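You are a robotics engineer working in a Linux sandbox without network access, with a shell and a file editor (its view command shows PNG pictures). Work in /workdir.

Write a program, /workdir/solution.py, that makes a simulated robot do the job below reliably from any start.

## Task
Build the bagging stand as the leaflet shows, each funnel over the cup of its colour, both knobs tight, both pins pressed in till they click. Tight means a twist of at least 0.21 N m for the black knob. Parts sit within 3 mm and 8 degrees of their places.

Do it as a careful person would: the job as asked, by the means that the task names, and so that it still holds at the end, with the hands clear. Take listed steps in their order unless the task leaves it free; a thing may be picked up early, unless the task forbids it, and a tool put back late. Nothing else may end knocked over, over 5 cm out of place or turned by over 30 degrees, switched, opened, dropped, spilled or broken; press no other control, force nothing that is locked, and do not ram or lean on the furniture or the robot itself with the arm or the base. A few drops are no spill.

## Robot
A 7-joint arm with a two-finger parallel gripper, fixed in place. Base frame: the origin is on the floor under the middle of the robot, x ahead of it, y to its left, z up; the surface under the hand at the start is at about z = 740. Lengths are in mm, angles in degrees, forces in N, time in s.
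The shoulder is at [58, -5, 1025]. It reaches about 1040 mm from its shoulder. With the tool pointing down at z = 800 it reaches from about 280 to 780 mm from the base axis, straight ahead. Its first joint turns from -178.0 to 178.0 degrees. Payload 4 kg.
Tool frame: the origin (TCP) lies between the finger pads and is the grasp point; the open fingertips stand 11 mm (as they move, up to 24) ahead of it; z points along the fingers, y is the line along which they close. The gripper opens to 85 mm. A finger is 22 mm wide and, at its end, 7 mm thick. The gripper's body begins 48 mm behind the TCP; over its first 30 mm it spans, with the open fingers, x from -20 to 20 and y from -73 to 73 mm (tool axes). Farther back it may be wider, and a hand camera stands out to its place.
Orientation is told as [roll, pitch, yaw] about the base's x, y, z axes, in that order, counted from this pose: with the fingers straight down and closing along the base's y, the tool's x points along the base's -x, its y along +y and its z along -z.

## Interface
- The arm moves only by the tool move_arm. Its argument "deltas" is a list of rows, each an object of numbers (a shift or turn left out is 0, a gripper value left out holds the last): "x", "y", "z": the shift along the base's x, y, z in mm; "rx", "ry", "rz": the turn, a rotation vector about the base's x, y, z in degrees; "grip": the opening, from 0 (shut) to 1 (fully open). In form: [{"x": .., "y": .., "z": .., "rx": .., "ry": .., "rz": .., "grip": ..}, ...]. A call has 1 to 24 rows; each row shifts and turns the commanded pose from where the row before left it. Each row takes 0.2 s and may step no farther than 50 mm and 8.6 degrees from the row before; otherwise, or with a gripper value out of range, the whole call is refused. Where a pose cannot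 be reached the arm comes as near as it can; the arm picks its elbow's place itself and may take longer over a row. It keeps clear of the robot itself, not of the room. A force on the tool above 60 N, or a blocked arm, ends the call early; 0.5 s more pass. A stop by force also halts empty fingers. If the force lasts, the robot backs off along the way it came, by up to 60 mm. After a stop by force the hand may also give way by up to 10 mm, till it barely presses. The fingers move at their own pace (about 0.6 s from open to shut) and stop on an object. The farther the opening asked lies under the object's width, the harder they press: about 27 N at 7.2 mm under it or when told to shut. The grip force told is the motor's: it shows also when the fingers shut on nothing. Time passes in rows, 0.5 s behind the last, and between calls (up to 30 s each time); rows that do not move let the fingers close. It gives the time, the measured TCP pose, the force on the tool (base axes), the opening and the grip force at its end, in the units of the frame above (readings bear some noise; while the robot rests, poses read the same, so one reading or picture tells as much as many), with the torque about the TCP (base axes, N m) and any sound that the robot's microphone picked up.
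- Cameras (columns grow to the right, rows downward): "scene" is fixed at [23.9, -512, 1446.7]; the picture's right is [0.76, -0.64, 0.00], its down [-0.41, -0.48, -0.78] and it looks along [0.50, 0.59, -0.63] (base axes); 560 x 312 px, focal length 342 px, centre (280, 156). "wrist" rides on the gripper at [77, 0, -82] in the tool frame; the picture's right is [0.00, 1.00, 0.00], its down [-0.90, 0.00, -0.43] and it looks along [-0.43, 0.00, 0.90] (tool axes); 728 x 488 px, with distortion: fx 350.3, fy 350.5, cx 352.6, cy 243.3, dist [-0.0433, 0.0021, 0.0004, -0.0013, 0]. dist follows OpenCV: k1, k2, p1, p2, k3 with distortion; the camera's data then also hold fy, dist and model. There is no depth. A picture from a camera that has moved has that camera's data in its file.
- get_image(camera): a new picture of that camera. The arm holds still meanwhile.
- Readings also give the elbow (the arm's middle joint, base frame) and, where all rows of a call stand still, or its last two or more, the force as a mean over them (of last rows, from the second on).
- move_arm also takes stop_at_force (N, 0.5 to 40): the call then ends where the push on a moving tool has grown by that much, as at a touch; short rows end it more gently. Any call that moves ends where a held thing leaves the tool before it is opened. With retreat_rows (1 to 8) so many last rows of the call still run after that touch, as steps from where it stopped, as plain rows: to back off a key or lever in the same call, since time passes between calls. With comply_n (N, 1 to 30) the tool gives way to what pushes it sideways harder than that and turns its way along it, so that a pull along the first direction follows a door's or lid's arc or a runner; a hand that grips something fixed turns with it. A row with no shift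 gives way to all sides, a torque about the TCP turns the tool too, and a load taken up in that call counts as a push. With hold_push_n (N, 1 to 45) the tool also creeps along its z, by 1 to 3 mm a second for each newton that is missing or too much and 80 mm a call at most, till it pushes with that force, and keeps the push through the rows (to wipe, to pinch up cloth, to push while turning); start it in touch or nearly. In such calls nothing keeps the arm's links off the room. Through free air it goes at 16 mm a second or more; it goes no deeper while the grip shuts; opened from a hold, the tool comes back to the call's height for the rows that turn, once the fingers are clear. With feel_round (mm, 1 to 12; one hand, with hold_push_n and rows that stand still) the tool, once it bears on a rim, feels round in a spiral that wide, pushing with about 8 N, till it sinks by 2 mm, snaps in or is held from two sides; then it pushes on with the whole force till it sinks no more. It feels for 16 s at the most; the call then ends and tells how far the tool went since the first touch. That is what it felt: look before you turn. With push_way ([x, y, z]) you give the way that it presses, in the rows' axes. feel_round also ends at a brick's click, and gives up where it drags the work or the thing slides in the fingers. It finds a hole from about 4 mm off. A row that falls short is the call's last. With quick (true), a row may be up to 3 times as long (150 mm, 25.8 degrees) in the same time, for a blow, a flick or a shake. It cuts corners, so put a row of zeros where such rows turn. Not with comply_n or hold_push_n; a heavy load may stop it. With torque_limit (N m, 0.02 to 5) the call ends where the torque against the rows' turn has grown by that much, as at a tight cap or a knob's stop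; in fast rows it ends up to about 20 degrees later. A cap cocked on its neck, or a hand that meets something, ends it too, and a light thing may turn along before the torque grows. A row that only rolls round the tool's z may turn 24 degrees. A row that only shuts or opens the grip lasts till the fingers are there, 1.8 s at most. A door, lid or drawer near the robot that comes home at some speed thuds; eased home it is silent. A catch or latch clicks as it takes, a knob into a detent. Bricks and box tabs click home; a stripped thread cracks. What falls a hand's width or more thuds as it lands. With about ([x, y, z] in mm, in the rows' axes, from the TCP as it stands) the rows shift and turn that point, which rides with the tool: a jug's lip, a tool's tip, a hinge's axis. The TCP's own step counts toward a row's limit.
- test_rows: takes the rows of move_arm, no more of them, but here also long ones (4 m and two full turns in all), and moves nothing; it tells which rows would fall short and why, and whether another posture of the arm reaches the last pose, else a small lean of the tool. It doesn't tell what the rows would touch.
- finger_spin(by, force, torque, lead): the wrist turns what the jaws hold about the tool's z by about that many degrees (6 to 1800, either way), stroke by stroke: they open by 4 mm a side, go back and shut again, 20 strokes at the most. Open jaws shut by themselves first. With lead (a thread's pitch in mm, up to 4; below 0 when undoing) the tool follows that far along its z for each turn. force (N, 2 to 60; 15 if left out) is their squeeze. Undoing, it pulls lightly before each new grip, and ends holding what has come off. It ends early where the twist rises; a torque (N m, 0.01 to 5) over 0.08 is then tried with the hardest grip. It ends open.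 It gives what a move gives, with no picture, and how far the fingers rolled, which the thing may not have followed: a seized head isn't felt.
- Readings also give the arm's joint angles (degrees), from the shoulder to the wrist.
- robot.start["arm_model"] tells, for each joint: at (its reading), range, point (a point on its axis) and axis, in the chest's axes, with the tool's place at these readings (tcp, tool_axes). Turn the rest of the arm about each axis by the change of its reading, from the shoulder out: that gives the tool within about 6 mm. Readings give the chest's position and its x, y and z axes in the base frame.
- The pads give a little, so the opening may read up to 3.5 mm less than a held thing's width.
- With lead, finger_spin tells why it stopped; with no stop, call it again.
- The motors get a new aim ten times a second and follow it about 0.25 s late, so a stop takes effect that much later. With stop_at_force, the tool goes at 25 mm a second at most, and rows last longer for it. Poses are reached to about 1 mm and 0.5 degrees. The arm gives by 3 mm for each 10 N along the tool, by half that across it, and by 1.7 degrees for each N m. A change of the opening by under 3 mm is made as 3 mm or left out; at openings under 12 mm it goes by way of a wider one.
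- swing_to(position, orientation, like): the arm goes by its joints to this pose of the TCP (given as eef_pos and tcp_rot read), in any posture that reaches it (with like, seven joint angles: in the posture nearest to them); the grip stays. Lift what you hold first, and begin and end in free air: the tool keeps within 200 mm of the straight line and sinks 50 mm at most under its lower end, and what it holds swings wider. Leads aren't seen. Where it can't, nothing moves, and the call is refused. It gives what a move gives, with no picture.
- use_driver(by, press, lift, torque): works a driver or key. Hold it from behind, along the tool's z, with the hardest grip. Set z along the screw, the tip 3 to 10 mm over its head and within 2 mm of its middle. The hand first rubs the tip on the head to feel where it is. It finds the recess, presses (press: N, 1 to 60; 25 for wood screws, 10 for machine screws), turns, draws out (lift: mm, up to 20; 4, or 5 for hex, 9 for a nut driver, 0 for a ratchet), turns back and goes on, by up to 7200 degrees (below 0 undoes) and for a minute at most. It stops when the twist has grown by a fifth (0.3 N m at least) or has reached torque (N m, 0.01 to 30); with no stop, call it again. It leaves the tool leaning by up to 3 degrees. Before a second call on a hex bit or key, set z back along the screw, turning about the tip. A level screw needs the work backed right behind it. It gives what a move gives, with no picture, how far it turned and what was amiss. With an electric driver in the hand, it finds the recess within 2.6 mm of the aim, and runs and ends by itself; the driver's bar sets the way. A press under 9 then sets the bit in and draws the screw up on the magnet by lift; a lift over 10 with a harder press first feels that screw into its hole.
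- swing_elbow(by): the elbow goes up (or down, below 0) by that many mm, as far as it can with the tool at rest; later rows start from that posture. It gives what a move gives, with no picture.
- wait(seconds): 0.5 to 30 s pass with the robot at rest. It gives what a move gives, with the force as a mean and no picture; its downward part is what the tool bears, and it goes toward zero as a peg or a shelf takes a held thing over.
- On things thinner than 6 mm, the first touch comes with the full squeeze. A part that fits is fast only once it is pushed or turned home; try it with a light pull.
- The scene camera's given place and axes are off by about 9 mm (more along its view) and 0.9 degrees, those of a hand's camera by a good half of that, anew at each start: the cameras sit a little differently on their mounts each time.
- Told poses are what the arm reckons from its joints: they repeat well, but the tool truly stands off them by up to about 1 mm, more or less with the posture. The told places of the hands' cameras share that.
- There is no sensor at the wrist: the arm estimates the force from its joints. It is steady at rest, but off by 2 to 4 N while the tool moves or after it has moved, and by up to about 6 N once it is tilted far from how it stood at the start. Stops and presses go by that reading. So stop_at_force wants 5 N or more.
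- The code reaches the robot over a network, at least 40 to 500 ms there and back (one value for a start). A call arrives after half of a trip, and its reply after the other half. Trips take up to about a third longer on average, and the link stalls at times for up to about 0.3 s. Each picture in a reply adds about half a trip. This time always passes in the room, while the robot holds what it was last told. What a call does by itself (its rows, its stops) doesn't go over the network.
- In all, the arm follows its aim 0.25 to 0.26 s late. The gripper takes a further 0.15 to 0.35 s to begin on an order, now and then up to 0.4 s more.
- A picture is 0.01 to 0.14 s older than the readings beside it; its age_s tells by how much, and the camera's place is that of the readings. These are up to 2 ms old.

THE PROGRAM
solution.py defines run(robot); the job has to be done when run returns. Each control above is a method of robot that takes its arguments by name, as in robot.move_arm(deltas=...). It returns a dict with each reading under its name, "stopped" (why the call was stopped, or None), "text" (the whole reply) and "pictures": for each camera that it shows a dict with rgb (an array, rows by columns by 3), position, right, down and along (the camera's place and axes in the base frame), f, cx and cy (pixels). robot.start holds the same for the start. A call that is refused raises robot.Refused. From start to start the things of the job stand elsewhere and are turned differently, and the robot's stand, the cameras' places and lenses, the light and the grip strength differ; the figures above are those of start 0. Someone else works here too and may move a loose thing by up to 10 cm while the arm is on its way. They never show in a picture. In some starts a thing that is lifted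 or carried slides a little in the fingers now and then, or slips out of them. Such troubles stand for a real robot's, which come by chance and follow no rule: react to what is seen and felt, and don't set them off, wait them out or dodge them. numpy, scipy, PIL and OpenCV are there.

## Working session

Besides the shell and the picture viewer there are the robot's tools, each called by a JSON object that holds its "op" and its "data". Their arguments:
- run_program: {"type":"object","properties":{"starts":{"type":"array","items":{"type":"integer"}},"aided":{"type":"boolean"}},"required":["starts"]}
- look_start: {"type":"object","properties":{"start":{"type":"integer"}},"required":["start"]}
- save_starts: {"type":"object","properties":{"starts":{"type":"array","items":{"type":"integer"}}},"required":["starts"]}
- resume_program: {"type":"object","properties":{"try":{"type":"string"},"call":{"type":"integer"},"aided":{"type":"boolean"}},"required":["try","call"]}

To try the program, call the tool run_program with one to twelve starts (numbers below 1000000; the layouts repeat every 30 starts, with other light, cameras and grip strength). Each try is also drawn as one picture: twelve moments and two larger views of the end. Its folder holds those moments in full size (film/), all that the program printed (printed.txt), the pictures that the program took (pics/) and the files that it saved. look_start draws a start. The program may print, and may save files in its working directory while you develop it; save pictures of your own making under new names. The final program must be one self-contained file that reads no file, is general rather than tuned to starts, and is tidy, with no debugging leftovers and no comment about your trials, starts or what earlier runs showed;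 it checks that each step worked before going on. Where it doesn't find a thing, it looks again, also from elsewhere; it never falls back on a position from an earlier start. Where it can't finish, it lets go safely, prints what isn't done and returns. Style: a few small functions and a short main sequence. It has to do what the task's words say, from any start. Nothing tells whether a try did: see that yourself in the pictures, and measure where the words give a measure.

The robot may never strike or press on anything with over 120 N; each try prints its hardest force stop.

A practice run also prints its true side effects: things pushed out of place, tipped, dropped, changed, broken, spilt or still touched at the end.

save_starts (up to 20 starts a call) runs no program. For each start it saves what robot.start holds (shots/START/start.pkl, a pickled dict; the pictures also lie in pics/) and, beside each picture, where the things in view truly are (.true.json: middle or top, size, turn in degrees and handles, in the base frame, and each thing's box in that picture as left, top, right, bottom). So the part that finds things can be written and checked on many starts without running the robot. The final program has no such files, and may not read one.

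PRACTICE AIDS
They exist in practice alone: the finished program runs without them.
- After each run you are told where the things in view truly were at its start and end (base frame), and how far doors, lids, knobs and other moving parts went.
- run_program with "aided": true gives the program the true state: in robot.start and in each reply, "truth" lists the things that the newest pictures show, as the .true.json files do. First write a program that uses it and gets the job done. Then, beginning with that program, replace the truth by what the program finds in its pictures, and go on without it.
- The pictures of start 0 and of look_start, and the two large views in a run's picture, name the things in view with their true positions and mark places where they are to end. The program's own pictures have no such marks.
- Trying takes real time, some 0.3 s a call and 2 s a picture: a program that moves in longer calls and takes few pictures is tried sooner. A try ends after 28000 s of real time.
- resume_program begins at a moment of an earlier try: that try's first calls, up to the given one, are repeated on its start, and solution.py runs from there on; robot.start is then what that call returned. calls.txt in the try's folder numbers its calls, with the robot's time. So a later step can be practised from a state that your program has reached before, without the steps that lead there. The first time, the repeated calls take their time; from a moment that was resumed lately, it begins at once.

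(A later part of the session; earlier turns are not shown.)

```bash
cd /workdir; cat > /tmp/lay.py <<'E'
import json,pickle,numpy as np
for s in range(32):
    d=pickle.load(open(f'shots/{s}/start.pkl','rb'))
    t=json.load(open(f'shots/{s}/pics/000_scene.true.json'))['things']
    t2=json.load(open(f'shots/{s}/pics/000_wrist.true.json'))['things']
    for x in t2:
        if not any(x['centre']==y['centre'] for y in t): t.append(x)
    b=[x for x in t if x['name']=='funnel bridge'][0]
    a=np.radians(b['yaw']); R=np.array([[np.cos(a),-np.sin(a)],[np.sin(a),np.cos(a)]])
    o=np.array(b['centre'][:2])+R@[0,100]
    print('==',s,'o',o.round(),b['yaw'],'robot in board',(R.T@(-o)).round(),'eef',(R.T@(np.array(d['eef_pos'][:2])-o)).round(), len(t))
    out=[]
    for x in t:
        if x['name'] in('funnel bridge','bag pad','bagging stand work board'): continue
        p=R.T@(np.array(x['centre'][:2])-o)
        n=x['name'].replace(' catch','').replace(' stand','').replace('spacer ','').replace('thick ','').replace('brass ','').replace('black ','').replace(' bar','').replace('bag ','').replace('blue ','B').replace('yellow ','Y').replace('red ','R')
        out.append(f"{n}({p[0]:.0f},{p[1]:.0f},{x['centre'][2]-740:.0f}{',T'+str(x['tilt']) if x['tilt']>1 else ''})")
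    print('  ',' '.join(out))
E
python3 /tmp/lay.py
```

```text
== 0 o [460. 130.] -90.0 robot in board [ 130. -460.] eef [404.   9.] 16
   Bcup(-205,30,37) Bfunnel(-263,103,40,T5) Ycup(-336,204,26) Yfunnel(-360,-118,39) Rcup(-244,-127,35) Rfunnel(-384,64,30) tube(166,169,35) washer(190,70,13) tube(38,173,35) washer(285,221,4) keeper(295,-36,15) knob(299,312,9) knob(300,-171,10,T10) pin(288,130,37)
== 1 o [510.  30.] -90.0 robot in board [  30. -510.] eef [-227.  -31.] 16
   Bcup(-205,30,37) Bfunnel(-350,197,30) Ycup(-205,120,37) Yfunnel(-345,-26,39) Rcup(-219,-125,35) Rfunnel(-343,-149,39) tube(233,285,35) washer(371,165,9,T34) tube(260,345,35) washer(255,235,4) keeper(382,75,12,T13) knob(277,74,18) knob(384,18,12,T45)
== 2 o [446. 347.] -45.0 robot in board [ -70. -560.] eef [-187. -116.] 16
   Bcup(-205,30,37) Bfunnel(-370,182,30) Ycup(-205,119,37) Yfunnel(-256,-137,39) Rcup(-385,-60,31,T21) Rfunnel(-341,43,39) tube(141,193,21,T69) washer(211,164,10,T47) tube(354,77,44) washer(246,231,4) keeper(274,-36,15) knob(336,239,9) knob(364,-7,18) pin(288,130,37)
== 3 o [410. 311.] -45.0 robot in board [ -70. -509.] eef [190. -43.] 16
   Bcup(-132,-178,30,T17) Bfunnel(-299,198,30) Ycup(-205,121,37) Yfunnel(-247,-159,39) Rcup(-205,-59,37) Rfunnel(-426,-125,21,T71) tube(239,259,35) washer(283,78,13) tube(339,288,35) washer(357,83,13) keeper(356,-36,15) knob(271,202,9) knob(177,-31,18) pin(288,131,37)
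== 4 o [304. 417.] -45.0 robot in board [  80. -509.] eef [-132. -101.] 16
   Bcup(-235,-138,35) Bfunnel(-358,221,21,T71) Ycup(-256,193,26) Yfunnel(-429,-32,21,T71) Rcup(-337,-135,35) Rfunnel(-337,58,40,T5) tube(167,156,44) washer(258,79,13) tube(280,210,35) washer(226,181,4) keeper(336,62,15) knob(360,172,12,T45) knob(383,3,12,T45) pin(288,131,37)
== 5 o [340. 382.] -45.0 robot in board [  30. -510.] eef [ 344. -174.] 16
   Bcup(-228,-135,35) Bfunnel(-315,178,30) Ycup(-206,120,37) Yfunnel(-403,-52,21,T71) Rcup(-368,53,35) Rfunnel(-345,-108,39) tube(246,170,35) washer(190,70,13) tube(196,175,35) washer(356,102,13) keeper(366,33,15) knob(255,77,18) knob(243,-29,18) pin(288,130,37)
== 6 o [340. 382.] -45.0 robot in board [  30. -510.] eef [ 35. -50.] 16
   Bcup(-205,30,37) Bfunnel(-342,203,30) Ycup(-264,196,26) Yfunnel(-393,-69,21,T71) Rcup(67,-178,30,T17) Rfunnel(-238,-153,39) tube(237,202,9,T90) washer(363,115,13) tube(282,203,9,T90) washer(10,167,9,T33) keeper(346,-29,15) knob(301,316,9) knob(288,-45,18) pin(288,130,37)
== 7 o [304. 417.] -45.0 robot in board [  80. -509.] eef [209.  19.] 16
   Bcup(-420,-114,20,T90) Bfunnel(-303,186,30) Ycup(-205,121,37) Yfunnel(-278,-136,39) Rcup(-417,-4,20,T90) Rfunnel(-301,31,41) tube(235,156,44) washer(195,109,13) tube(349,174,35) washer(300,235,4) keeper(264,12,15) knob(354,79,18) knob(335,-14,18) pin(288,131,37)
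== 8 o [460. 130.] -90.0 robot in board [ 130. -460.] eef [143.  -0.] 16
   Bcup(-418,-119,20,T90) Bfunnel(-338,201,30) Ycup(-205,120,37) Yfunnel(-258,23,39) Rcup(-206,-151,35) Rfunnel(-418,41,21,T71) tube(167,147,44) tube(267,78,44) washer(261,267,4) keeper(385,-7,11,T14) knob(174,96,18) knob(272,-42,18) pin(288,130,37) pin(332,130,37)
== 9 o [460. 130.] -90.0 robot in board [ 130. -460.] eef [265. -25.] 16
   Bcup(-205,30,37) Bfunnel(-317,215,30) Ycup(-205,120,37) Yfunnel(-345,-84,39) Rcup(-213,-130,35) Rfunnel(-340,22,40,T4) tube(-46,194,17,T75) washer(195,174,4) tube(346,290,35) washer(303,209,4) keeper(279,-36,15) knob(206,84,18) knob(367,-8,18) pin(288,130,37)
== 10 o [375. 347.] -45.0 robot in board [ -20. -510.] eef [166. -95.] 16
   Bcup(-209,-158,35) Bfunnel(-287,224,30) Ycup(-204,120,37) Yfunnel(-328,-157,39) Rcup(-419,-71,20,T90) Rfunnel(-399,91,21,T71) tube(219,157,44) washer(132,164,10,T44) tube(322,187,35) washer(264,263,4) keeper(138,-171,11,T20) knob(273,354,9) knob(45,-169,12,T46) pin(288,130,37)
== 11 o [340. 453.] -45.0 robot in board [  80. -560.] eef [  81. -110.] 16
   Bcup(-116,-179,30,T17) Bfunnel(-350,205,30) Ycup(-205,119,37) Yfunnel(-195,-120,39) Rcup(-416,-119,20,T90) Rfunnel(-340,42,40,T4) tube(193,83,44) washer(245,200,4) tube(346,193,35) washer(252,117,13) keeper(109,-175,12,T13) knob(384,90,12,T45) knob(320,-51,18) pin(288,130,37)
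== 12 o [340. 382.] -45.0 robot in board [  30. -510.] eef [ 275. -121.] 16
   Bcup(-221,-134,35) Bfunnel(-291,175,30) Ycup(-419,95,20,T90) Yfunnel(-339,-10,40,T4) Rcup(-205,-60,37) Rfunnel(-303,-152,39) tube(291,221,35) washer(214,69,13) tube(262,158,44) washer(286,79,13) keeper(339,-26,15) knob(252,318,9) knob(333,61,18) pin(288,130,37)
== 13 o [460. 130.] -90.0 robot in board [ 130. -460.] eef [-188. -137.] 16
   Bcup(-205,30,37) Bfunnel(-350,113,39) Ycup(-347,192,26) Yfunnel(-399,-113,21,T71) Rcup(-247,-141,35) Rfunnel(-390,-44,21,T71) tube(239,233,35) washer(374,135,10,T45) tube(272,350,35) washer(257,156,13) keeper(197,3,15) knob(344,85,18) knob(259,10,18) pin(288,130,37)
== 14 o [375. 347.] -45.0 robot in board [ -20. -510.] eef [-207. -111.] 16
   Bcup(-205,30,37) Bfunnel(-399,191,21,T71) Ycup(-204,120,37) Yfunnel(-275,-105,40,T5) Rcup(-181,-138,35) Rfunnel(-358,34,39) tube(354,79,44) washer(290,164,10,T44) tube(272,66,44) washer(185,146,13) keeper(380,-31,10,T33) knob(369,186,14,T90) knob(209,-13,18,T3) pin(288,130,37)
== 15 o [410. 382.] -45.0 robot in board [ -20. -560.] eef [ -67. -102.] 16
   Bcup(-205,30,37) Bfunnel(-341,180,30) Ycup(-205,121,37) Yfunnel(-268,-157,39) Rcup(-28,-176,31,T19) Rfunnel(-300,30,41) tube(189,94,44) washer(230,215,4) tube(177,208,9,T90) washer(245,70,13) keeper(182,-46,15) knob(275,266,9) knob(49,-171,12,T35) pin(288,131,37)
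== 16 o [510. 130.] -90.0 robot in board [ 130. -510.] eef [272.  15.] 16
   Bcup(-205,30,37) Bfunnel(-208,115,41) Ycup(-354,189,26) Yfunnel(-259,-53,39) Rcup(-419,-8,21,T90) Rfunnel(-295,-146,39) tube(167,109,44) washer(240,102,13) tube(229,338,35) washer(298,174,4) keeper(273,-41,15) knob(378,107,13,T49) knob(378,-1,13,T51) pin(288,130,37)
== 17 o [460. -70.] -90.0 robot in board [ -70. -460.] eef [-5. 24.] 16
   Bcup(-205,30,37) Bfunnel(-250,131,39) Ycup(-420,124,21,T90) Yfunnel(-344,-61,39) Rcup(-158,-178,31,T17) Rfunnel(-300,30,41) tube(321,98,44) washer(241,85,13) tube(42,195,16,T78) washer(374,100,10,T45) keeper(344,33,15) knob(290,292,9) knob(337,-25,18) pin(288,130,37)
== 18 o [269. 453.] -45.0 robot in board [ 130. -510.] eef [ -21. -103.] 16
   Bcup(-186,-140,35) Bfunnel(-268,219,30) Ycup(-362,133,35) Yfunnel(-349,-63,39) Rcup(-81,-178,31,T18) Rfunnel(-409,28,21,T71) tube(194,191,27,T56) washer(85,164,10,T44) tube(139,189,27,T55) washer(258,208,4) keeper(78,-181,9,T90) knob(199,100,18) knob(198,-171,10,T10) pin(288,130,37)
== 19 o [304. 417.] -45.0 robot in board [  80. -509.] eef [136.   1.] 16
   Bcup(-421,-5,20,T90) Bfunnel(-265,206,30) Ycup(-205,121,37) Yfunnel(-192,-157,39) Rcup(-264,-142,35) Rfunnel(-301,31,41) tube(231,128,44) washer(355,71,13) tube(309,243,35) washer(245,70,13) keeper(327,-38,15) knob(291,82,18) knob(244,-3,18) pin(288,131,37)
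== 20 o [460. 330.] -90.0 robot in board [ 330. -460.] eef [   0. -152.] 16
   Bcup(-205,30,37) Bfunnel(-308,206,21,T71) Ycup(-205,120,37) Yfunnel(-352,-44,39) Rcup(-219,-133,35) Rfunnel(-321,-126,39) tube(243,200,9,T90) washer(99,164,10,T45) tube(316,312,35) washer(302,98,13) keeper(376,24,13,T18) knob(275,223,9) knob(330,-43,18) pin(332,130,37)
== 21 o [410. 382.] -45.0 robot in board [ -20. -560.] eef [-131. -113.] 16
   Bcup(-366,62,35) Bfunnel(-208,126,41) Ycup(-371,191,26) Yfunnel(-353,-139,39) Rcup(-265,-137,35) Rfunnel(-361,-21,39) tube(218,173,35) washer(288,232,4) tube(66,173,35) washer(296,165,10,T44) keeper(308,48,15) knob(373,220,9) knob(381,7,10,T10) pin(288,131,37)
== 22 o [460.  30.] -90.0 robot in board [  30. -460.] eef [-307. -150.] 16
   Bcup(-191,-131,35) Bfunnel(-263,100,40,T5) Ycup(-312,215,26) Yfunnel(-310,-147,39) Rcup(1,-178,31,T18) Rfunnel(-398,49,21,T71) tube(327,237,35) washer(190,70,13) tube(228,150,44) washer(248,219,4) keeper(220,-10,15) knob(239,266,9) knob(284,7,18)
== 23 o [269. 453.] -45.0 robot in board [ 130. -510.] eef [248.  21.] 16
   Bcup(-205,30,37) Bfunnel(-322,192,30) Ycup(-204,120,37) Yfunnel(-408,-95,21,T71) Rcup(-206,-128,35) Rfunnel(-384,110,30) tube(245,85,44) washer(286,224,4) tube(362,90,44) washer(239,183,4) keeper(292,-174,6) knob(310,75,18) knob(266,-34,18) pin(288,130,37)
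== 24 o [410. 311.] -45.0 robot in board [ -70. -509.] eef [173. -78.] 16
   Bcup(-205,30,37) Bfunnel(-400,145,21,T71) Ycup(-264,224,26) Yfunnel(-198,-138,39) Rcup(-387,-77,31,T18) Rfunnel(-300,30,41) tube(409,164,18,T73) washer(238,90,13) tube(214,144,44) washer(348,75,13) keeper(233,15,15) knob(294,188,9) knob(326,-37,18) pin(288,131,37)
== 25 o [410. 382.] -45.0 robot in board [ -20. -560.] eef [ -21. -100.] 16
   Bcup(-210,-178,30,T17) Bfunnel(-297,215,30) Ycup(-205,121,37) Yfunnel(-356,-119,39) Rcup(-87,-178,31,T17) Rfunnel(-414,34,21,T71) tube(260,74,44) washer(190,70,13) tube(170,110,44) washer(252,194,4) keeper(330,14,15) knob(311,172,10,T10) knob(322,-46,18) pin(288,131,37)
== 26 o [304. 417.] -45.0 robot in board [  80. -509.] eef [-262. -211.] 15
   Bcup(-260,-158,35) Bfunnel(-300,121,41) Ycup(-255,203,26) Yfunnel(-198,27,41) Rcup(-72,-181,30,T15) Rfunnel(-411,106,21,T71) tube(247,191,35) washer(321,173,4) tube(297,73,44) keeper(365,57,15) knob(354,229,9) knob(207,-19,19,T6)
== 27 o [446. 347.] -45.0 robot in board [ -70. -560.] eef [-220. -125.] 16
   Bcup(-210,-145,35) Bfunnel(-299,213,21,T71) Ycup(-205,119,37) Yfunnel(-315,-124,39) Rcup(-29,-178,31,T17) Rfunnel(-300,30,41) tube(286,104,44) washer(245,92,13) tube(245,130,44) washer(338,68,13) keeper(375,-40,14,T16) knob(297,235,9) knob(170,34,18) pin(288,130,37)
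== 28 o [460.  80.] -90.0 robot in board [  80. -460.] eef [159.  78.] 16
   Bcup(-369,-23,35) Bfunnel(-337,153,40,T5) Ycup(-205,120,37) Yfunnel(-284,-117,39) Rcup(-416,-130,20,T90) Rfunnel(-354,50,39) tube(47,195,9,T90) washer(261,173,4) tube(206,93,44) washer(260,223,4) keeper(357,23,15) knob(344,80,18) knob(264,-18,18) pin(288,130,37)
== 29 o [304. 417.] -45.0 robot in board [  80. -509.] eef [ 239. -110.] 16
   Bcup(-205,30,37) Bfunnel(-300,121,41) Ycup(-303,205,26) Yfunnel(-284,-151,39) Rcup(-390,70,30,T17) Rfunnel(-301,31,41) tube(68,170,35) washer(136,166,10,T40) tube(293,92,44) washer(232,123,13) keeper(252,-2,15) knob(323,172,10,T10) knob(380,36,10,T10) pin(288,131,37)
== 30 o [460. 130.] -90.0 robot in board [ 130. -460.] eef [-162.  -25.] 16
   Bcup(-205,30,37) Bfunnel(-263,103,40,T5) Ycup(-336,204,26) Yfunnel(-360,-118,39) Rcup(-244,-127,35) Rfunnel(-384,64,30) tube(166,169,35) washer(190,70,13) tube(38,173,35) washer(285,221,4) keeper(295,-36,15) knob(299,312,9) knob(300,-171,10,T10) pin(288,130,37)
== 31 o [510.  30.] -90.0 robot in board [  30. -510.] eef [ 25. -50.] 16
   Bcup(-205,30,37) Bfunnel(-350,197,30) Ycup(-205,120,37) Yfunnel(-345,-26,39) Rcup(-219,-125,35) Rfunnel(-343,-149,39) tube(233,285,35) washer(371,165,9,T34) tube(260,345,35) washer(255,235,4) keeper(382,75,12,T13) knob(277,74,18) knob(384,18,12,T45) pin(288,130,37)
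```

```bash
mkdir -p /workdir/dev; cd /workdir; cat > dev/base.py <<'E'
import numpy as np, cv2, pickle
from scipy.spatial.transform import Rotation as Rot
R0=np.diag([-1.,1,-1])
def rot_of(r): return Rot.from_euler('xyz',r['tcp_rot'],degrees=True).as_matrix()@R0
def RZ(a): return Rot.from_euler('z',a,degrees=True).as_matrix()
def RY(a): return Rot.from_euler('y',a,degrees=True).as_matrix()
def RX(a): return Rot.from_euler('x',a,degrees=True).as_matrix()
class Arm:
    def __init__(s,robot):
        s.r=robot; s.last=robot.start
        s.p=np.array(s.last['eef_pos'],float); s.R=rot_of(s.last)
    def go(s,p=None,R=None,grip=None,step=45,**kw):
        p=s.p if p is None else np.array(p,float); R=s.R if R is None else R
        d=p-s.p; rv=Rot.from_matrix(R@s.R.T).as_rotvec(degrees=True)
        n=int(max(1,np.ceil(np.linalg.norm(d)/step),np.ceil(np.linalg.norm(rv)/8)))
        row=dict(zip(['x','y','z','rx','ry','rz'],map(float,np.r_[d,rv]/n)))
        if grip is not None: row['grip']=grip
        while n>0:
            k=min(n,24); n-=k
            s.last=s.r.move_arm(deltas=[row]*k,**kw)
        s.p=p; s.R=R
        return s.last
    def look(s,cam_pos,target,yaw=None):
        pass
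E
cat dev/base.py > solution.py; cat >> solution.py <<'E'
def run(robot):
    a=Arm(robot)
    r=a.go([450,0,1050]); print(r['text']); print(r.keys(), r['pictures'].keys())
    for p,R in [([520,130,1050],RY(-30)@R0),([600,200,1020],RY(-35)@R0),([620,130,1020],RY(-35)@R0),([620,270,1020],RY(-35)@R0),([620,200,1080],RY(-35)@R0),([520,130,1000],RY(25)@R0),([500,400,1000],RY(25)@R0),([500,-130,1000],RY(25)@R0)]:
        r=a.go(p,R); print(r['text'])
        r=robot.get_image(camera='wrist')
    print(r['text'], r.keys())
E
```

```text
(no output)
```

{"op": "run_program", "data": {"starts": [0], "aided": true}}

```text
start 0: the program ran to its end; ended at 17 s after 17 calls; force stops 0; side effects: none; picture: runs/004_start0/film.png
truly, at the start (base frame, mm): funnel bridge middle [360.0, 130.0, 765.0], turned -90.0 degrees; blue catch cup middle [490.0, 335.0, 777.0], turned -90.0 degrees; blue stand funnel middle [563.0, 393.0, 780.0], turned -172.0 degrees; yellow catch cup middle [664.0, 466.0, 766.0], turned 96.0 degrees; yellow stand funnel middle [342.0, 490.0, 779.0], turned -107.0 degrees; red catch cup middle [333.0, 374.0, 775.0], turned -36.0 degrees; red stand funnel middle [524.0, 514.0, 770.0], turned 106.0 degrees; spacer tube middle [629.0, -36.0, 775.0], turned -55.0 degrees; thick washer middle [530.0, -60.0, 753.0], turned -90.0 degrees; spacer tube middle [633.0, 92.0, 775.0], turned -81.0 degrees; thick washer middle [681.0, -155.0, 744.0], turned 74.0 degrees; bag pad middle [350.0, -130.0, 762.0], turned -90.0 degrees; brass keeper bar middle [424.0, -165.0, 755.0], turned -27.0 degrees; black knob middle [772.0, -169.0, 749.0], turned 175.0 degrees; black knob middle [289.0, -170.0, 750.0], turned -117.0 degrees; bag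 pin middle [590.0, -158.0, 777.0], turned -90.0 degrees
truly, at the end (base frame, mm): funnel bridge middle [360.0, 130.0, 765.0], turned -90.0 degrees; yellow stand funnel middle [342.0, 490.0, 779.0], turned -107.0 degrees; spacer tube middle [629.0, -36.0, 775.0], turned -55.0 degrees; thick washer middle [530.0, -60.0, 753.0], turned -90.0 degrees; spacer tube middle [633.0, 92.0, 775.0], turned -81.0 degrees; thick washer middle [681.0, -155.0, 744.0], turned 74.0 degrees; bag pad middle [350.0, -130.0, 762.0], turned -90.0 degrees; brass keeper bar middle [424.0, -165.0, 755.0], turned -27.0 degrees; black knob middle [772.0, -169.0, 749.0], turned 175.0 degrees; black knob middle [289.0, -170.0, 750.0], turned -117.0 degrees; bag pin middle [590.0, -158.0, 777.0], turned -90.0 degrees; bright steel tab middle [625.0, -331.0, 764.0], turned -90.0 degrees; black plastic sleeve middle [625.0, -367.0, 761.0], turned -90.0 degrees; rusty reject tab middle [625.0, -403.0, 764.0], turned -90.0 degrees; bright steel tab middle [625.0, -439.0, 764.0], turned -90.0 degrees; black plastic sleeve middle [675.0, -349.0, 761.0], turned -90.0 degrees
152.1]
elbow: [157.1, 215.0, 1373.0]
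joints allow a turn about the tool's z of: [30.0, -360.0]
chest position: [0.1, 0.2, 1024.9]
chest axes: [[1.0, 0.0, 0.0], [0.0, 1.0, 0.0], [0.0, 0.0, 1.0]]
time_s: 8.0
eef_pos: [620.5, 269.8, 1019.5]
tcp_rot: [-0.3, -35.0, 0.3]
wrist_force: [-1.9, -2.7, -0.1]
ft_torque: [0.32, -0.15, 0.16]
grip_width: 85.2
finger_force: 0.0
joint angles: [78.7, 47.1, 83.2, 90.4, -52.0, 50.1, -170.8]
elbow: [132.0, 304.0, 1305.9]
joints allow a turn about the tool's z of: [10.0, -360.0]
chest position: [0.1, 0.2, 1024.9]
chest axes: [[1.0, 0.0, -0.0001], [0.0, 1.0, 0.0], [0.0001, 0.0, 1.0]]
time_s: 9.2
eef_pos: [620.3, 199.9, 1079.8]
tcp_rot: [0.0, -34.9, 0.3]
wrist_force: [-2.6, -1.9, 0.7]
ft_torque: [0.15, -0.23, 0.08]
grip_width: 85.2
finger_force: 0.1
joint angles: [76.2, 38.6, 87.0, 90.4, -47.1, 53.8, -165.1]
elbow: [134.9, 257.0, 1350.1]
joints allow a turn about the tool's z of: [20.0, -360.0]
chest position: [0.1, 0.2, 1024.9]
chest axes: [[1.0, 0.0, 0.0], [0.0, 1.0, 0.0], [0.0, 0.0, 1.0]]
time_s: 11.7
eef_pos: [520.2, 128.7, 1000.3]
tcp_rot: [-0.1, 24.9, 0.0]
wrist_force: [-0.2, 1.5, 0.8]
ft_torque: [-0.13, 0.03, 0.14]
grip_width: 85.2
finger_force: 0.1
joint angles: [35.5, 53.2, 63.4, 55.6, -40.0, 116.7, -166.4]
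elbow: [341.9, 189.9, 1272.1]
joints allow a turn about the tool's z of: [10.0, -360.0]
chest position: [0.1, 0.2, 1024.9]
chest axes: [[1.0, -0.0001, 0.0], [0.0001, 1.0, 0.0], [0.0, 0.0, 1.0]]
time_s: 12.9
eef_pos: [513.8, 196.5, 998.4]
tcp_rot: [0.3, 24.7, 0.4]
wrist_force: [0.0, 0.6, 0.5]
ft_torque: [0.09, 0.05, -0.07]
grip_width: 85.2
finger_force: 0.1
joint angles: [40.0, 54.2, 61.8, 52.2, -43.8, 117.8, -174.9]
elbow: [330.0, 215.1, 1267.2]
out of reach, approached as far as the arm can: row 2 (row 2: joint 6, 7 at its end (1 is at the shoulder); short by 11.0 mm and 0.0 degrees)
joints allow a turn about the tool's z of: [0.0, -360.0]
chest position: [0.1, 0.2, 1024.9]
chest axes: [[1.0, 0.0001, 0.0], [-0.0001, 1.0, 0.0], [0.0, 0.0, 1.0]]
time_s: 16.9
eef_pos: [513.5, -334.6, 999.1]
tcp_rot: [0.1, 24.6, 0.2]
wrist_force: [-0.9, 0.3, -1.3]
ft_torque: [0.04, 0.04, 0.07]
grip_width: 85.2
finger_force: 0.1
joint angles: [-24.1, 59.1, 30.1, 25.5, -9.5, 117.5, -138.1]
elbow: [388.9, -153.9, 1238.1]
joints allow a turn about the tool's z of: [40.0, -320.0]
chest position: [0.1, 0.2, 1024.9]
chest axes: [[1.0, 0.0, 0.0], [0.0, 1.0, 0.0], [0.0, 0.0, 1.0]]
taken dict_keys(['stopped', 'text', 'taken', 'truth', 'pictures'])
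```

```bash
cd /workdir; ls runs/004_start0 runs/004_start0/pics; head -40 runs/004_start0/printed.txt; cat runs/004_start0/calls.txt
```

```text
runs/004_start0:
calls.txt
film
film.png
pics
printed.txt
solution.py

runs/004_start0/pics:
000_scene.json
000_scene.png
000_wrist.json
000_wrist.png
003_wrist.json
003_wrist.png
006_wrist.json
006_wrist.png
008_wrist.json
008_wrist.png
010_wrist.json
010_wrist.png
012_wrist.json
012_wrist.png
015_wrist.json
015_wrist.png
017_wrist.json
017_wrist.png
020_wrist.json
020_wrist.png
time_s: 2.1
eef_pos: [449.7, 0.1, 1049.2]
tcp_rot: [-0.1, 0.0, 0.1]
wrist_force: [-0.7, -0.7, 0.9]
ft_torque: [0.2, -0.06, 0.1]
grip_width: 85.2
finger_force: 0.1
joint angles: [18.0, 11.8, 22.5, 93.3, -4.5, 75.8, -174.7]
elbow: [145.9, 22.0, 1436.0]
joints allow a turn about the tool's z of: [0.0, -360.0]
chest position: [0.1, 0.2, 1024.9]
chest axes: [[1.0, 0.0001, 0.0], [-0.0001, 1.0, 0.0], [0.0, 0.0, 1.0]]
dict_keys(['stopped', 'text', 'time_s', 'eef_pos', 'tcp_rot', 'wrist_force', 'ft_torque', 'grip_width', 'finger_force', 'joint angles', 'elbow', "joints allow a turn about the tool's z of", 'chest position', 'chest axes', 'truth', 'pictures']) dict_keys([])
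time_s: 4.2
eef_pos: [520.1, 130.5, 1049.5]
tcp_rot: [-0.1, -30.1, 0.0]
wrist_force: [-2.0, -2.2, 1.2]
ft_torque: [0.26, -0.1, 0.21]
grip_width: 85.2
finger_force: 0.1
joint angles: [91.3, 19.5, 88.9, 109.3, -23.7, 41.5, -174.0]
elbow: [68.0, 146.0, 1418.9]
joints allow a turn about the tool's z of: [40.0, -360.0]
chest position: [-0.0, 0.2, 1024.9]
chest axes: [[1.0, 0.0, 0.0001], [0.0, 1.0, 0.0], [-0.0001, 0.0, 1.0]]
time_s: 5.4
eef_pos: [600.4, 199.0, 1019.5]
tcp_rot: [-0.2, -34.8, 0.2]
wrist_force: [-0.3, -4.4, 1.4]
ft_torque: [0.58, 0.16, 0.52]
grip_width: 85.2
finger_force: 0.1
joint angles: [78.3, 38.1, 81.6, 100.8, -48.8, 42.4, -162.8]
elbow: [123.9, 256.9, 1351.9]
joints allow a turn about the tool's z of: [20.0, -360.0]
chest position: [0.2, 0.2, 1024.9]
chest axes: [[1.0, 0.0, -0.0001], [0.0, 1.0, 0.0], [0.0001, 0.0, 1.0]]
time_s: 6.5
eef_pos: [619.7, 129.5, 1019.9]
tcp_rot: [0.1, -34.9, 0.3]
1 2.1 s move_arm
2 4.2 s move_arm
3 4.2 s get_image
4 5.4 s move_arm
5 5.5 s get_image
6 6.5 s move_arm
7 6.6 s get_image
8 8.0 s move_arm
9 8.0 s get_image
10 9.2 s move_arm
11 9.3 s get_image
12 11.7 s move_arm
13 11.7 s get_image
14 12.9 s move_arm
15 12.9 s get_image
16 16.9 s move_arm
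17 17.0 s get_image
```

```bash
cd /workdir; python3 -c "
import cv2,numpy as np
ims=[cv2.imread(f'runs/004_start0/pics/{n:03d}_wrist.png')[::-1,::-1] for n in (3,6,8,10)]
cv2.imwrite('/tmp/a.png',np.vstack([np.hstack(ims[:2]),np.hstack(ims[2:])]))
"
```

```text
(no output)
```

View /tmp/a.png

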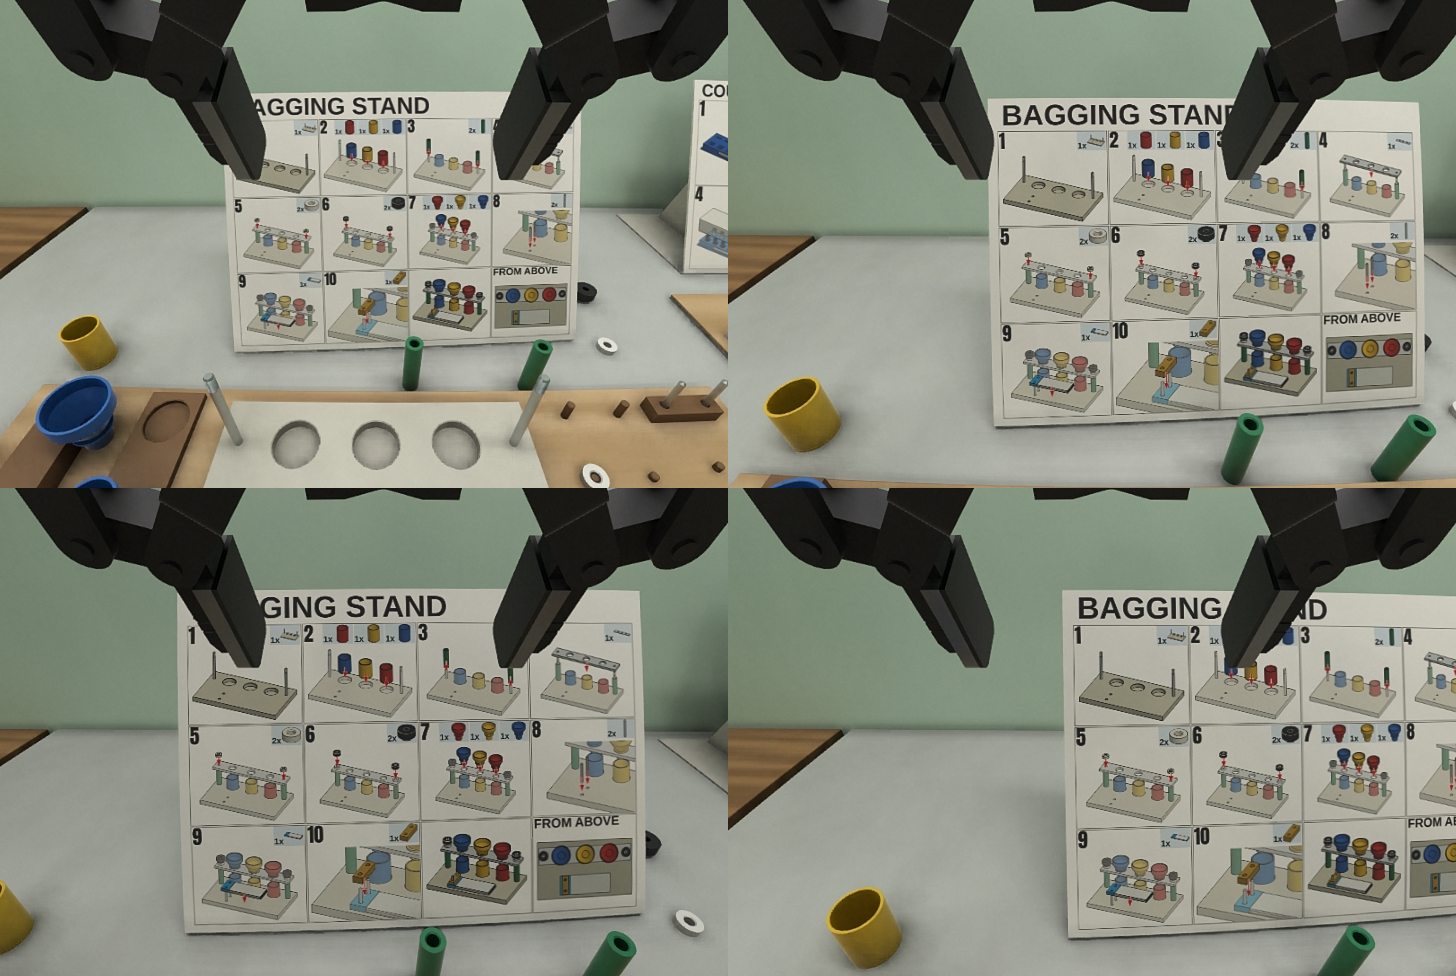

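```bash
cd /workdir; cat dev/base.py > solution.py; cat >> solution.py <<'E'
def run(robot):
    a=Arm(robot)
    t=robot.start['truth']
    print(type(t))
    t=t['things'] if isinstance(t,dict) else t
    b=[x for x in t if x['name']=='funnel bridge'][0]
    print(b)
    B=RZ(b['yaw']); o=np.array(b['centre'])+B@[0,100,0]; o[2]=740
    W=lambda p:o+B@np.array(p,float)
    yaw=b['yaw']+90
    # j7 in the middle: camera on the far side
    r=a.go(W([0,0,320]),RZ(yaw)@R0)
    print(r['text'])
    r=robot.swing_to(position=list(W([0,0,320])),orientation=[0,0,yaw+180])
    print(r['text'])
    a.R=RZ(yaw+180)@R0
    for p,tilt,yw in [([0,0,320],0,180),([0,-80,200],-20,180),([0,40,220],-20,180),([280,0,250],-20,180),([-280,0,250],-20,180),([260,-130,120],-20,180),([310,100,130],-20,180),([-70,-30,100],-20,180),([0,60,180],0,180)]:
        r=a.go(W(p),RZ(yaw)@RY(tilt)@RZ(yw)@R0); print(r['text'])
        r=robot.get_image(camera='wrist')
    a.go(W([0,60,280]))
    for p in [[-120,180,230],[20,180,230],[-120,160,160],[20,160,160]]:
        r=a.go(W(p),RZ(yaw)@RY(-75)@RZ(180)@R0); print(r['text'])
        r=robot.get_image(camera='wrist')
E
```

```text
(no output)
```

{"op": "run_program", "data": {"starts": [0,2], "aided": true}}

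```text
start 0: the program ran to its end; ended at 44 s after 29 calls; force stops 0; side effects: none; picture: runs/005_start0/film.png
truly, at the start (base frame, mm): funnel bridge middle [360.0, 130.0, 765.0], turned -90.0 degrees; blue catch cup middle [490.0, 335.0, 777.0], turned -90.0 degrees; blue stand funnel middle [563.0, 393.0, 780.0], turned -172.0 degrees; yellow catch cup middle [664.0, 466.0, 766.0], turned 96.0 degrees; yellow stand funnel middle [342.0, 490.0, 779.0], turned -107.0 degrees; red catch cup middle [333.0, 374.0, 775.0], turned -36.0 degrees; red stand funnel middle [524.0, 514.0, 770.0], turned 106.0 degrees; spacer tube middle [629.0, -36.0, 775.0], turned -55.0 degrees; thick washer middle [530.0, -60.0, 753.0], turned -90.0 degrees; spacer tube middle [633.0, 92.0, 775.0], turned -81.0 degrees; thick washer middle [681.0, -155.0, 744.0], turned 74.0 degrees; bag pad middle [350.0, -130.0, 762.0], turned -90.0 degrees; brass keeper bar middle [424.0, -165.0, 755.0], turned -27.0 degrees; black knob middle [772.0, -169.0, 749.0], turned 175.0 degrees; black knob middle [289.0, -170.0, 750.0], turned -117.0 degrees; bag pin middle [590.0, -158.0, 777.0], turned -90.0 degrees
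truly, at the end (base frame, mm): funnel bridge middle [360.0, 130.0, 765.0], turned -90.0 degrees; blue stand funnel middle [563.0, 393.0, 780.0], turned -172.0 degrees; yellow catch cup middle [664.0, 466.0, 766.0], turned 96.0 degrees; yellow stand funnel middle [342.0, 490.0, 779.0], turned -107.0 degrees; red catch cup middle [333.0, 374.0, 775.0], turned -36.0 degrees; red stand funnel middle [524.0, 514.0, 770.0], turned 106.0 degrees; spacer tube middle [629.0, -36.0, 775.0], turned -55.0 degrees; thick washer middle [530.0, -60.0, 753.0], turned -90.0 degrees; spacer tube middle [633.0, 92.0, 775.0], turned -81.0 degrees; thick washer middle [681.0, -155.0, 744.0], turned 74.0 degrees; bag pad middle [350.0, -130.0, 762.0], turned -90.0 degrees; brass keeper bar middle [424.0, -165.0, 755.0], turned -27.0 degrees; black knob middle [772.0, -169.0, 749.0], turned 175.0 degrees; black knob middle [289.0, -170.0, 750.0], turned -117.0 degrees; bagging stand leaflet middle [778.0, 94.0, 873.0], turned -87.0 degrees; stand base middle [515.0, 130.0, 806.0], turned -90.0 degrees
ime_s: 30.8
eef_pos: [430.5, 199.9, 840.9]
tcp_rot: [0.0, 20.0, 179.9]
wrist_force: [-1.7, -1.8, 1.1]
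ft_torque: [0.25, -0.21, 0.01]
grip_width: 85.2
finger_force: 0.1
joint angles: [45.0, 25.1, 10.7, 125.9, 28.8, 14.9, -63.1]
elbow: [191.0, 122.9, 1405.0]
joints allow a turn about the tool's z of: [210.0, -280.0]
chest position: [0.1, 0.2, 1024.9]
chest axes: [[1.0, 0.0, 0.0], [0.0, 1.0, 0.0], [0.0, 0.0, 1.0]]
time_s: 32.5
eef_pos: [520.4, 130.5, 921.6]
tcp_rot: [-0.2, 0.2, -179.8]
wrist_force: [-1.7, 0.0, 0.5]
ft_torque: [0.11, -0.26, -0.15]
grip_width: 85.2
finger_force: 0.1
joint angles: [9.5, 29.9, -9.3, 91.0, 5.2, 59.2, -20.0]
elbow: [266.9, 29.1, 1390.0]
joints allow a turn about the tool's z of: [210.0, -240.0]
chest position: [0.1, 0.2, 1024.9]
chest axes: [[1.0, 0.0, 0.0], [0.0, 1.0, 0.0], [0.0, 0.0, 1.0]]
time_s: 37.9
eef_pos: [640.8, 250.2, 970.5]
tcp_rot: [0.0, 74.9, -180.0]
wrist_force: [-2.4, -3.7, 1.0]
ft_torque: [0.2, 0.0, 0.62]
grip_width: 85.2
finger_force: 0.1
joint angles: [88.8, 76.2, 85.1, 121.9, 19.9, -31.0, -93.1]
elbow: [80.0, 409.9, 1119.1]
joints allow a turn about the tool's z of: [260.0, -340.0]
chest position: [0.1, 0.2, 1024.9]
chest axes: [[1.0, 0.0, 0.0], [0.0, 1.0, 0.0], [0.0, 0.0, 1.0]]
time_s: 39.5
eef_pos: [640.1, 109.9, 970.1]
tcp_rot: [0.1, 74.9, -179.8]
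wrist_force: [-0.7, -2.9, 1.0]
ft_torque: [0.12, 0.11, 0.35]
grip_width: 85.2
finger_force: 0.1
joint angles: [71.1, 77.2, 88.8, 135.7, 20.1, -62.3, -86.5]
elbow: [203.9, 386.0, 1112.2]
joints allow a turn about the tool's z of: [320.0, -330.0]
chest position: [0.1, 0.2, 1024.9]
chest axes: [[1.0, -0.0001, 0.0], [0.0001, 1.0, 0.0], [0.0, 0.0, 1.0]]
time_s: 41.8
eef_pos: [620.1, 250.1, 900.8]
tcp_rot: [0.1, 74.9, -179.8]
wrist_force: [-2.1, -4.2, -0.7]
ft_torque: [0.02, -0.33, 0.58]
grip_width: 85.2
finger_force: 0.1
joint angles: [90.8, 86.7, 80.1, 124.4, 9.5, -33.2, -94.8]
elbow: [65.1, 420.9, 1042.9]
joints allow a turn about the tool's z of: [250.0, -330.0]
chest position: [0.1, 0.2, 1024.9]
chest axes: [[1.0, 0.0, 0.0], [0.0, 1.0, 0.0], [0.0, 0.0, 1.0]]
time_s: 44.0
eef_pos: [620.6, 110.7, 900.2]
tcp_rot: [0.0, 74.9, -180.0]
wrist_force: [-1.7, -2.3, 1.3]
ft_torque: [0.05, -0.07, 0.32]
grip_width: 85.2
finger_force: 0.1
joint angles: [72.3, 90.6, 82.0, 138.5, 8.0, -66.1, -91.3]
elbow: [198.0, 398.0, 1014.1]
joints allow a turn about the tool's z of: [300.0, -310.0]
chest position: [0.1, 0.2, 1024.9]
chest axes: [[1.0, 0.0, 0.0], [0.0, 1.0, 0.0], [0.0, 0.0, 1.0]]

start 2: the program ran to its end; ended at 45 s after 29 calls; force stops 0; side effects: none; picture: runs/005_start2/film.png
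truly, at the start (base frame, mm): funnel bridge middle [375.0, 276.0, 765.0], turned -45.0 degrees; blue catch cup middle [322.0, 513.0, 777.0], turned -45.0 degrees; blue stand funnel middle [313.0, 737.0, 770.0], turned 38.0 degrees; yellow catch cup middle [385.0, 576.0, 777.0], turned -45.0 degrees; yellow stand funnel middle [168.0, 431.0, 779.0], turned -93.0 degrees; red catch cup middle [131.0, 577.0, 771.0], turned 21.0 degrees; red stand funnel middle [235.0, 618.0, 779.0], turned -150.0 degrees; spacer tube middle [682.0, 383.0, 761.0], turned -101.0 degrees; thick washer middle [711.0, 313.0, 750.0], turned 118.0 degrees; spacer tube middle [751.0, 151.0, 784.0], turned -179.0 degrees; thick washer middle [783.0, 336.0, 744.0], turned -130.0 degrees; bag pad middle [551.0, 85.0, 762.0], turned -45.0 degrees; brass keeper bar middle [614.0, 127.0, 755.0], turned -159.0 degrees; black knob middle [852.0, 278.0, 749.0], turned 76.0 degrees; black knob middle [698.0, 84.0, 758.0], turned -23.0 degrees; bag pin middle [741.0, 235.0, 777.0], turned -45.0 degrees
truly, at the end (base frame, mm): funnel bridge middle [375.0, 276.0, 765.0], turned -45.0 degrees; blue catch cup middle [322.0, 513.0, 777.0], turned -45.0 degrees; blue stand funnel middle [313.0, 737.0, 770.0], turned 38.0 degrees; yellow catch cup middle [385.0, 576.0, 777.0], turned -45.0 degrees; yellow stand funnel middle [168.0, 431.0, 779.0], turned -93.0 degrees; red stand funnel middle [235.0, 618.0, 779.0], turned -150.0 degrees; spacer tube middle [682.0, 383.0, 761.0], turned -101.0 degrees; thick washer middle [711.0, 313.0, 750.0], turned 118.0 degrees; spacer tube middle [751.0, 151.0, 784.0], turned -179.0 degrees; thick washer middle [783.0, 336.0, 744.0], turned -130.0 degrees; bag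 pad middle [551.0, 85.0, 762.0], turned -45.0 degrees; brass keeper bar middle [614.0, 127.0, 755.0], turned -159.0 degrees; black knob middle [852.0, 278.0, 749.0], turned 76.0 degrees; black knob middle [698.0, 84.0, 758.0], turned -23.0 degrees; bag pin middle [772.0, 204.0, 777.0], turned -45.0 degrees; bagging stand leaflet middle [673.0, 566.0, 873.0], turned -46.0 degrees
 32.7
eef_pos: [374.8, 376.2, 840.9]
tcp_rot: [-0.1, 19.9, -135.0]
wrist_force: [0.0, -0.3, 2.2]
ft_torque: [0.14, -0.04, -0.08]
grip_width: 85.1
finger_force: 0.0
joint angles: [69.5, 30.8, 25.2, 116.6, -37.6, 18.3, 29.5]
elbow: [141.9, 202.0, 1385.1]
joints allow a turn about the tool's z of: [240.0, -240.0]
chest position: [-0.1, 0.0, 1024.8]
chest axes: [[1.0, 0.0, 0.0], [0.0, 1.0, 0.0], [0.0, 0.0, 1.0]]
time_s: 35.3
eef_pos: [486.7, 390.4, 920.0]
tcp_rot: [0.1, 0.1, -134.9]
wrist_force: [-0.2, -1.9, 2.0]
ft_torque: [0.39, -0.14, 0.1]
grip_width: 85.1
finger_force: 0.0
joint angles: [50.0, 42.4, 15.2, 68.3, -10.7, 70.6, 10.0]
elbow: [247.1, 213.7, 1335.0]
joints allow a turn about the tool's z of: [210.0, -200.0]
chest position: [-0.1, 0.0, 1024.8]
chest axes: [[1.0, 0.0, 0.0], [0.0, 1.0, 0.0], [0.0, 0.0, 1.0]]
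time_s: 39.9
eef_pos: [486.9, 560.2, 971.9]
tcp_rot: [-0.6, 75.1, -135.4]
wrist_force: [1.7, -0.4, 2.0]
ft_torque: [-0.04, 0.1, 0.25]
grip_width: 85.1
finger_force: 0.1
joint angles: [68.9, 42.4, 15.6, 114.4, -11.5, -49.3, -6.0]
elbow: [167.9, 264.1, 1333.8]
joints allow a turn about the tool's z of: [320.0, -340.0]
chest position: [-0.1, 0.0, 1024.8]
chest axes: [[1.0, 0.0, 0.0], [0.0, 1.0, 0.0], [0.0, 0.0, 1.0]]
time_s: 41.5
eef_pos: [586.7, 461.0, 970.5]
tcp_rot: [-0.7, 75.1, -135.4]
wrist_force: [0.8, 0.6, 2.4]
ft_torque: [-0.07, 0.38, -0.14]
grip_width: 85.1
finger_force: 0.0
joint angles: [48.0, 42.0, 14.3, 115.8, 12.5, -54.0, -14.8]
elbow: [253.0, 205.8, 1336.1]
joints allow a turn about the tool's z of: [330.0, -330.0]
chest position: [-0.1, 0.0, 1024.8]
chest axes: [[1.0, 0.0, 0.0], [0.0, 1.0, 0.0], [0.0, 0.0, 1.0]]
time_s: 43.2
eef_pos: [472.9, 546.3, 899.7]
tcp_rot: [-0.2, 75.1, -135.1]
wrist_force: [-0.5, -2.4, 2.0]
ft_torque: [0.26, 0.11, 0.19]
grip_width: 85.1
finger_force: 0.2
joint angles: [67.4, 51.8, 12.2, 117.6, -13.1, -61.9, -7.1]
elbow: [192.1, 303.9, 1284.1]
joints allow a turn about the tool's z of: [300.0, -320.0]
chest position: [-0.1, 0.0, 1024.8]
chest axes: [[1.0, 0.0, 0.0], [0.0, 1.0, 0.0], [0.0, 0.0, 1.0]]
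time_s: 44.8
eef_pos: [571.8, 446.9, 899.7]
tcp_rot: [-0.6, 75.0, -135.4]
wrist_force: [0.5, 0.4, 1.8]
ft_torque: [0.01, 0.22, -0.09]
grip_width: 85.1
finger_force: 0.1
joint angles: [49.4, 51.8, 16.2, 119.4, 9.6, -66.9, -14.8]
elbow: [279.9, 248.0, 1282.9]
joints allow a turn about the tool's z of: [310.0, -310.0]
chest position: [-0.1, 0.0, 1024.8]
chest axes: [[1.0, 0.0, 0.0], [0.0, 1.0, 0.0], [0.0, 0.0, 1.0]]
```

```bash
cd /workdir; cat > dev/mont.py <<'E'
import sys,cv2,numpy as np,glob
# usage: mont.py cols scale file...
cols=int(sys.argv[1]); sc=float(sys.argv[2]); fs=sys.argv[3:]
ims=[]
for f in fs:
    im=cv2.imread(f); im=cv2.resize(im,None,fx=sc,fy=sc,interpolation=cv2.INTER_AREA if sc<1 else cv2.INTER_CUBIC)
    cv2.putText(im,f.split('/')[-1][:12],(3,14),0,0.45,(255,0,255),1); ims.append(im)
h=max(i.shape[0] for i in ims); w=max(i.shape[1] for i in ims)
ims=[np.pad(i,((0,h-i.shape[0]),(0,w-i.shape[1]),(0,0))) for i in ims]
while len(ims)%cols: ims.append(np.zeros_like(ims[0]))
cv2.imwrite('/tmp/a.png',np.vstack([np.hstack(ims[i:i+cols]) for i in range(0,len(ims),cols)]))
E
ls runs/005_start0/pics/*wrist.png | tr '\n' ' '; python3 dev/mont.py 2 1 $(ls runs/005_start0/pics/*wrist.png | tail -4); cp /tmp/a.png /tmp/b.png;  python3 dev/mont.py 2 1 $(ls runs/005_start2/pics/*wrist.png | tail -4 | head -2)
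```

```text
runs/005_start0/pics/000_wrist.png runs/005_start0/pics/005_wrist.png runs/005_start0/pics/007_wrist.png runs/005_start0/pics/009_wrist.png runs/005_start0/pics/012_wrist.png runs/005_start0/pics/014_wrist.png runs/005_start0/pics/017_wrist.png runs/005_start0/pics/019_wrist.png runs/005_start0/pics/022_wrist.png runs/005_start0/pics/024_wrist.png runs/005_start0/pics/028_wrist.png runs/005_start0/pics/030_wrist.png runs/005_start0/pics/032_wrist.png runs/005_start0/pics/035_wrist.png 
```

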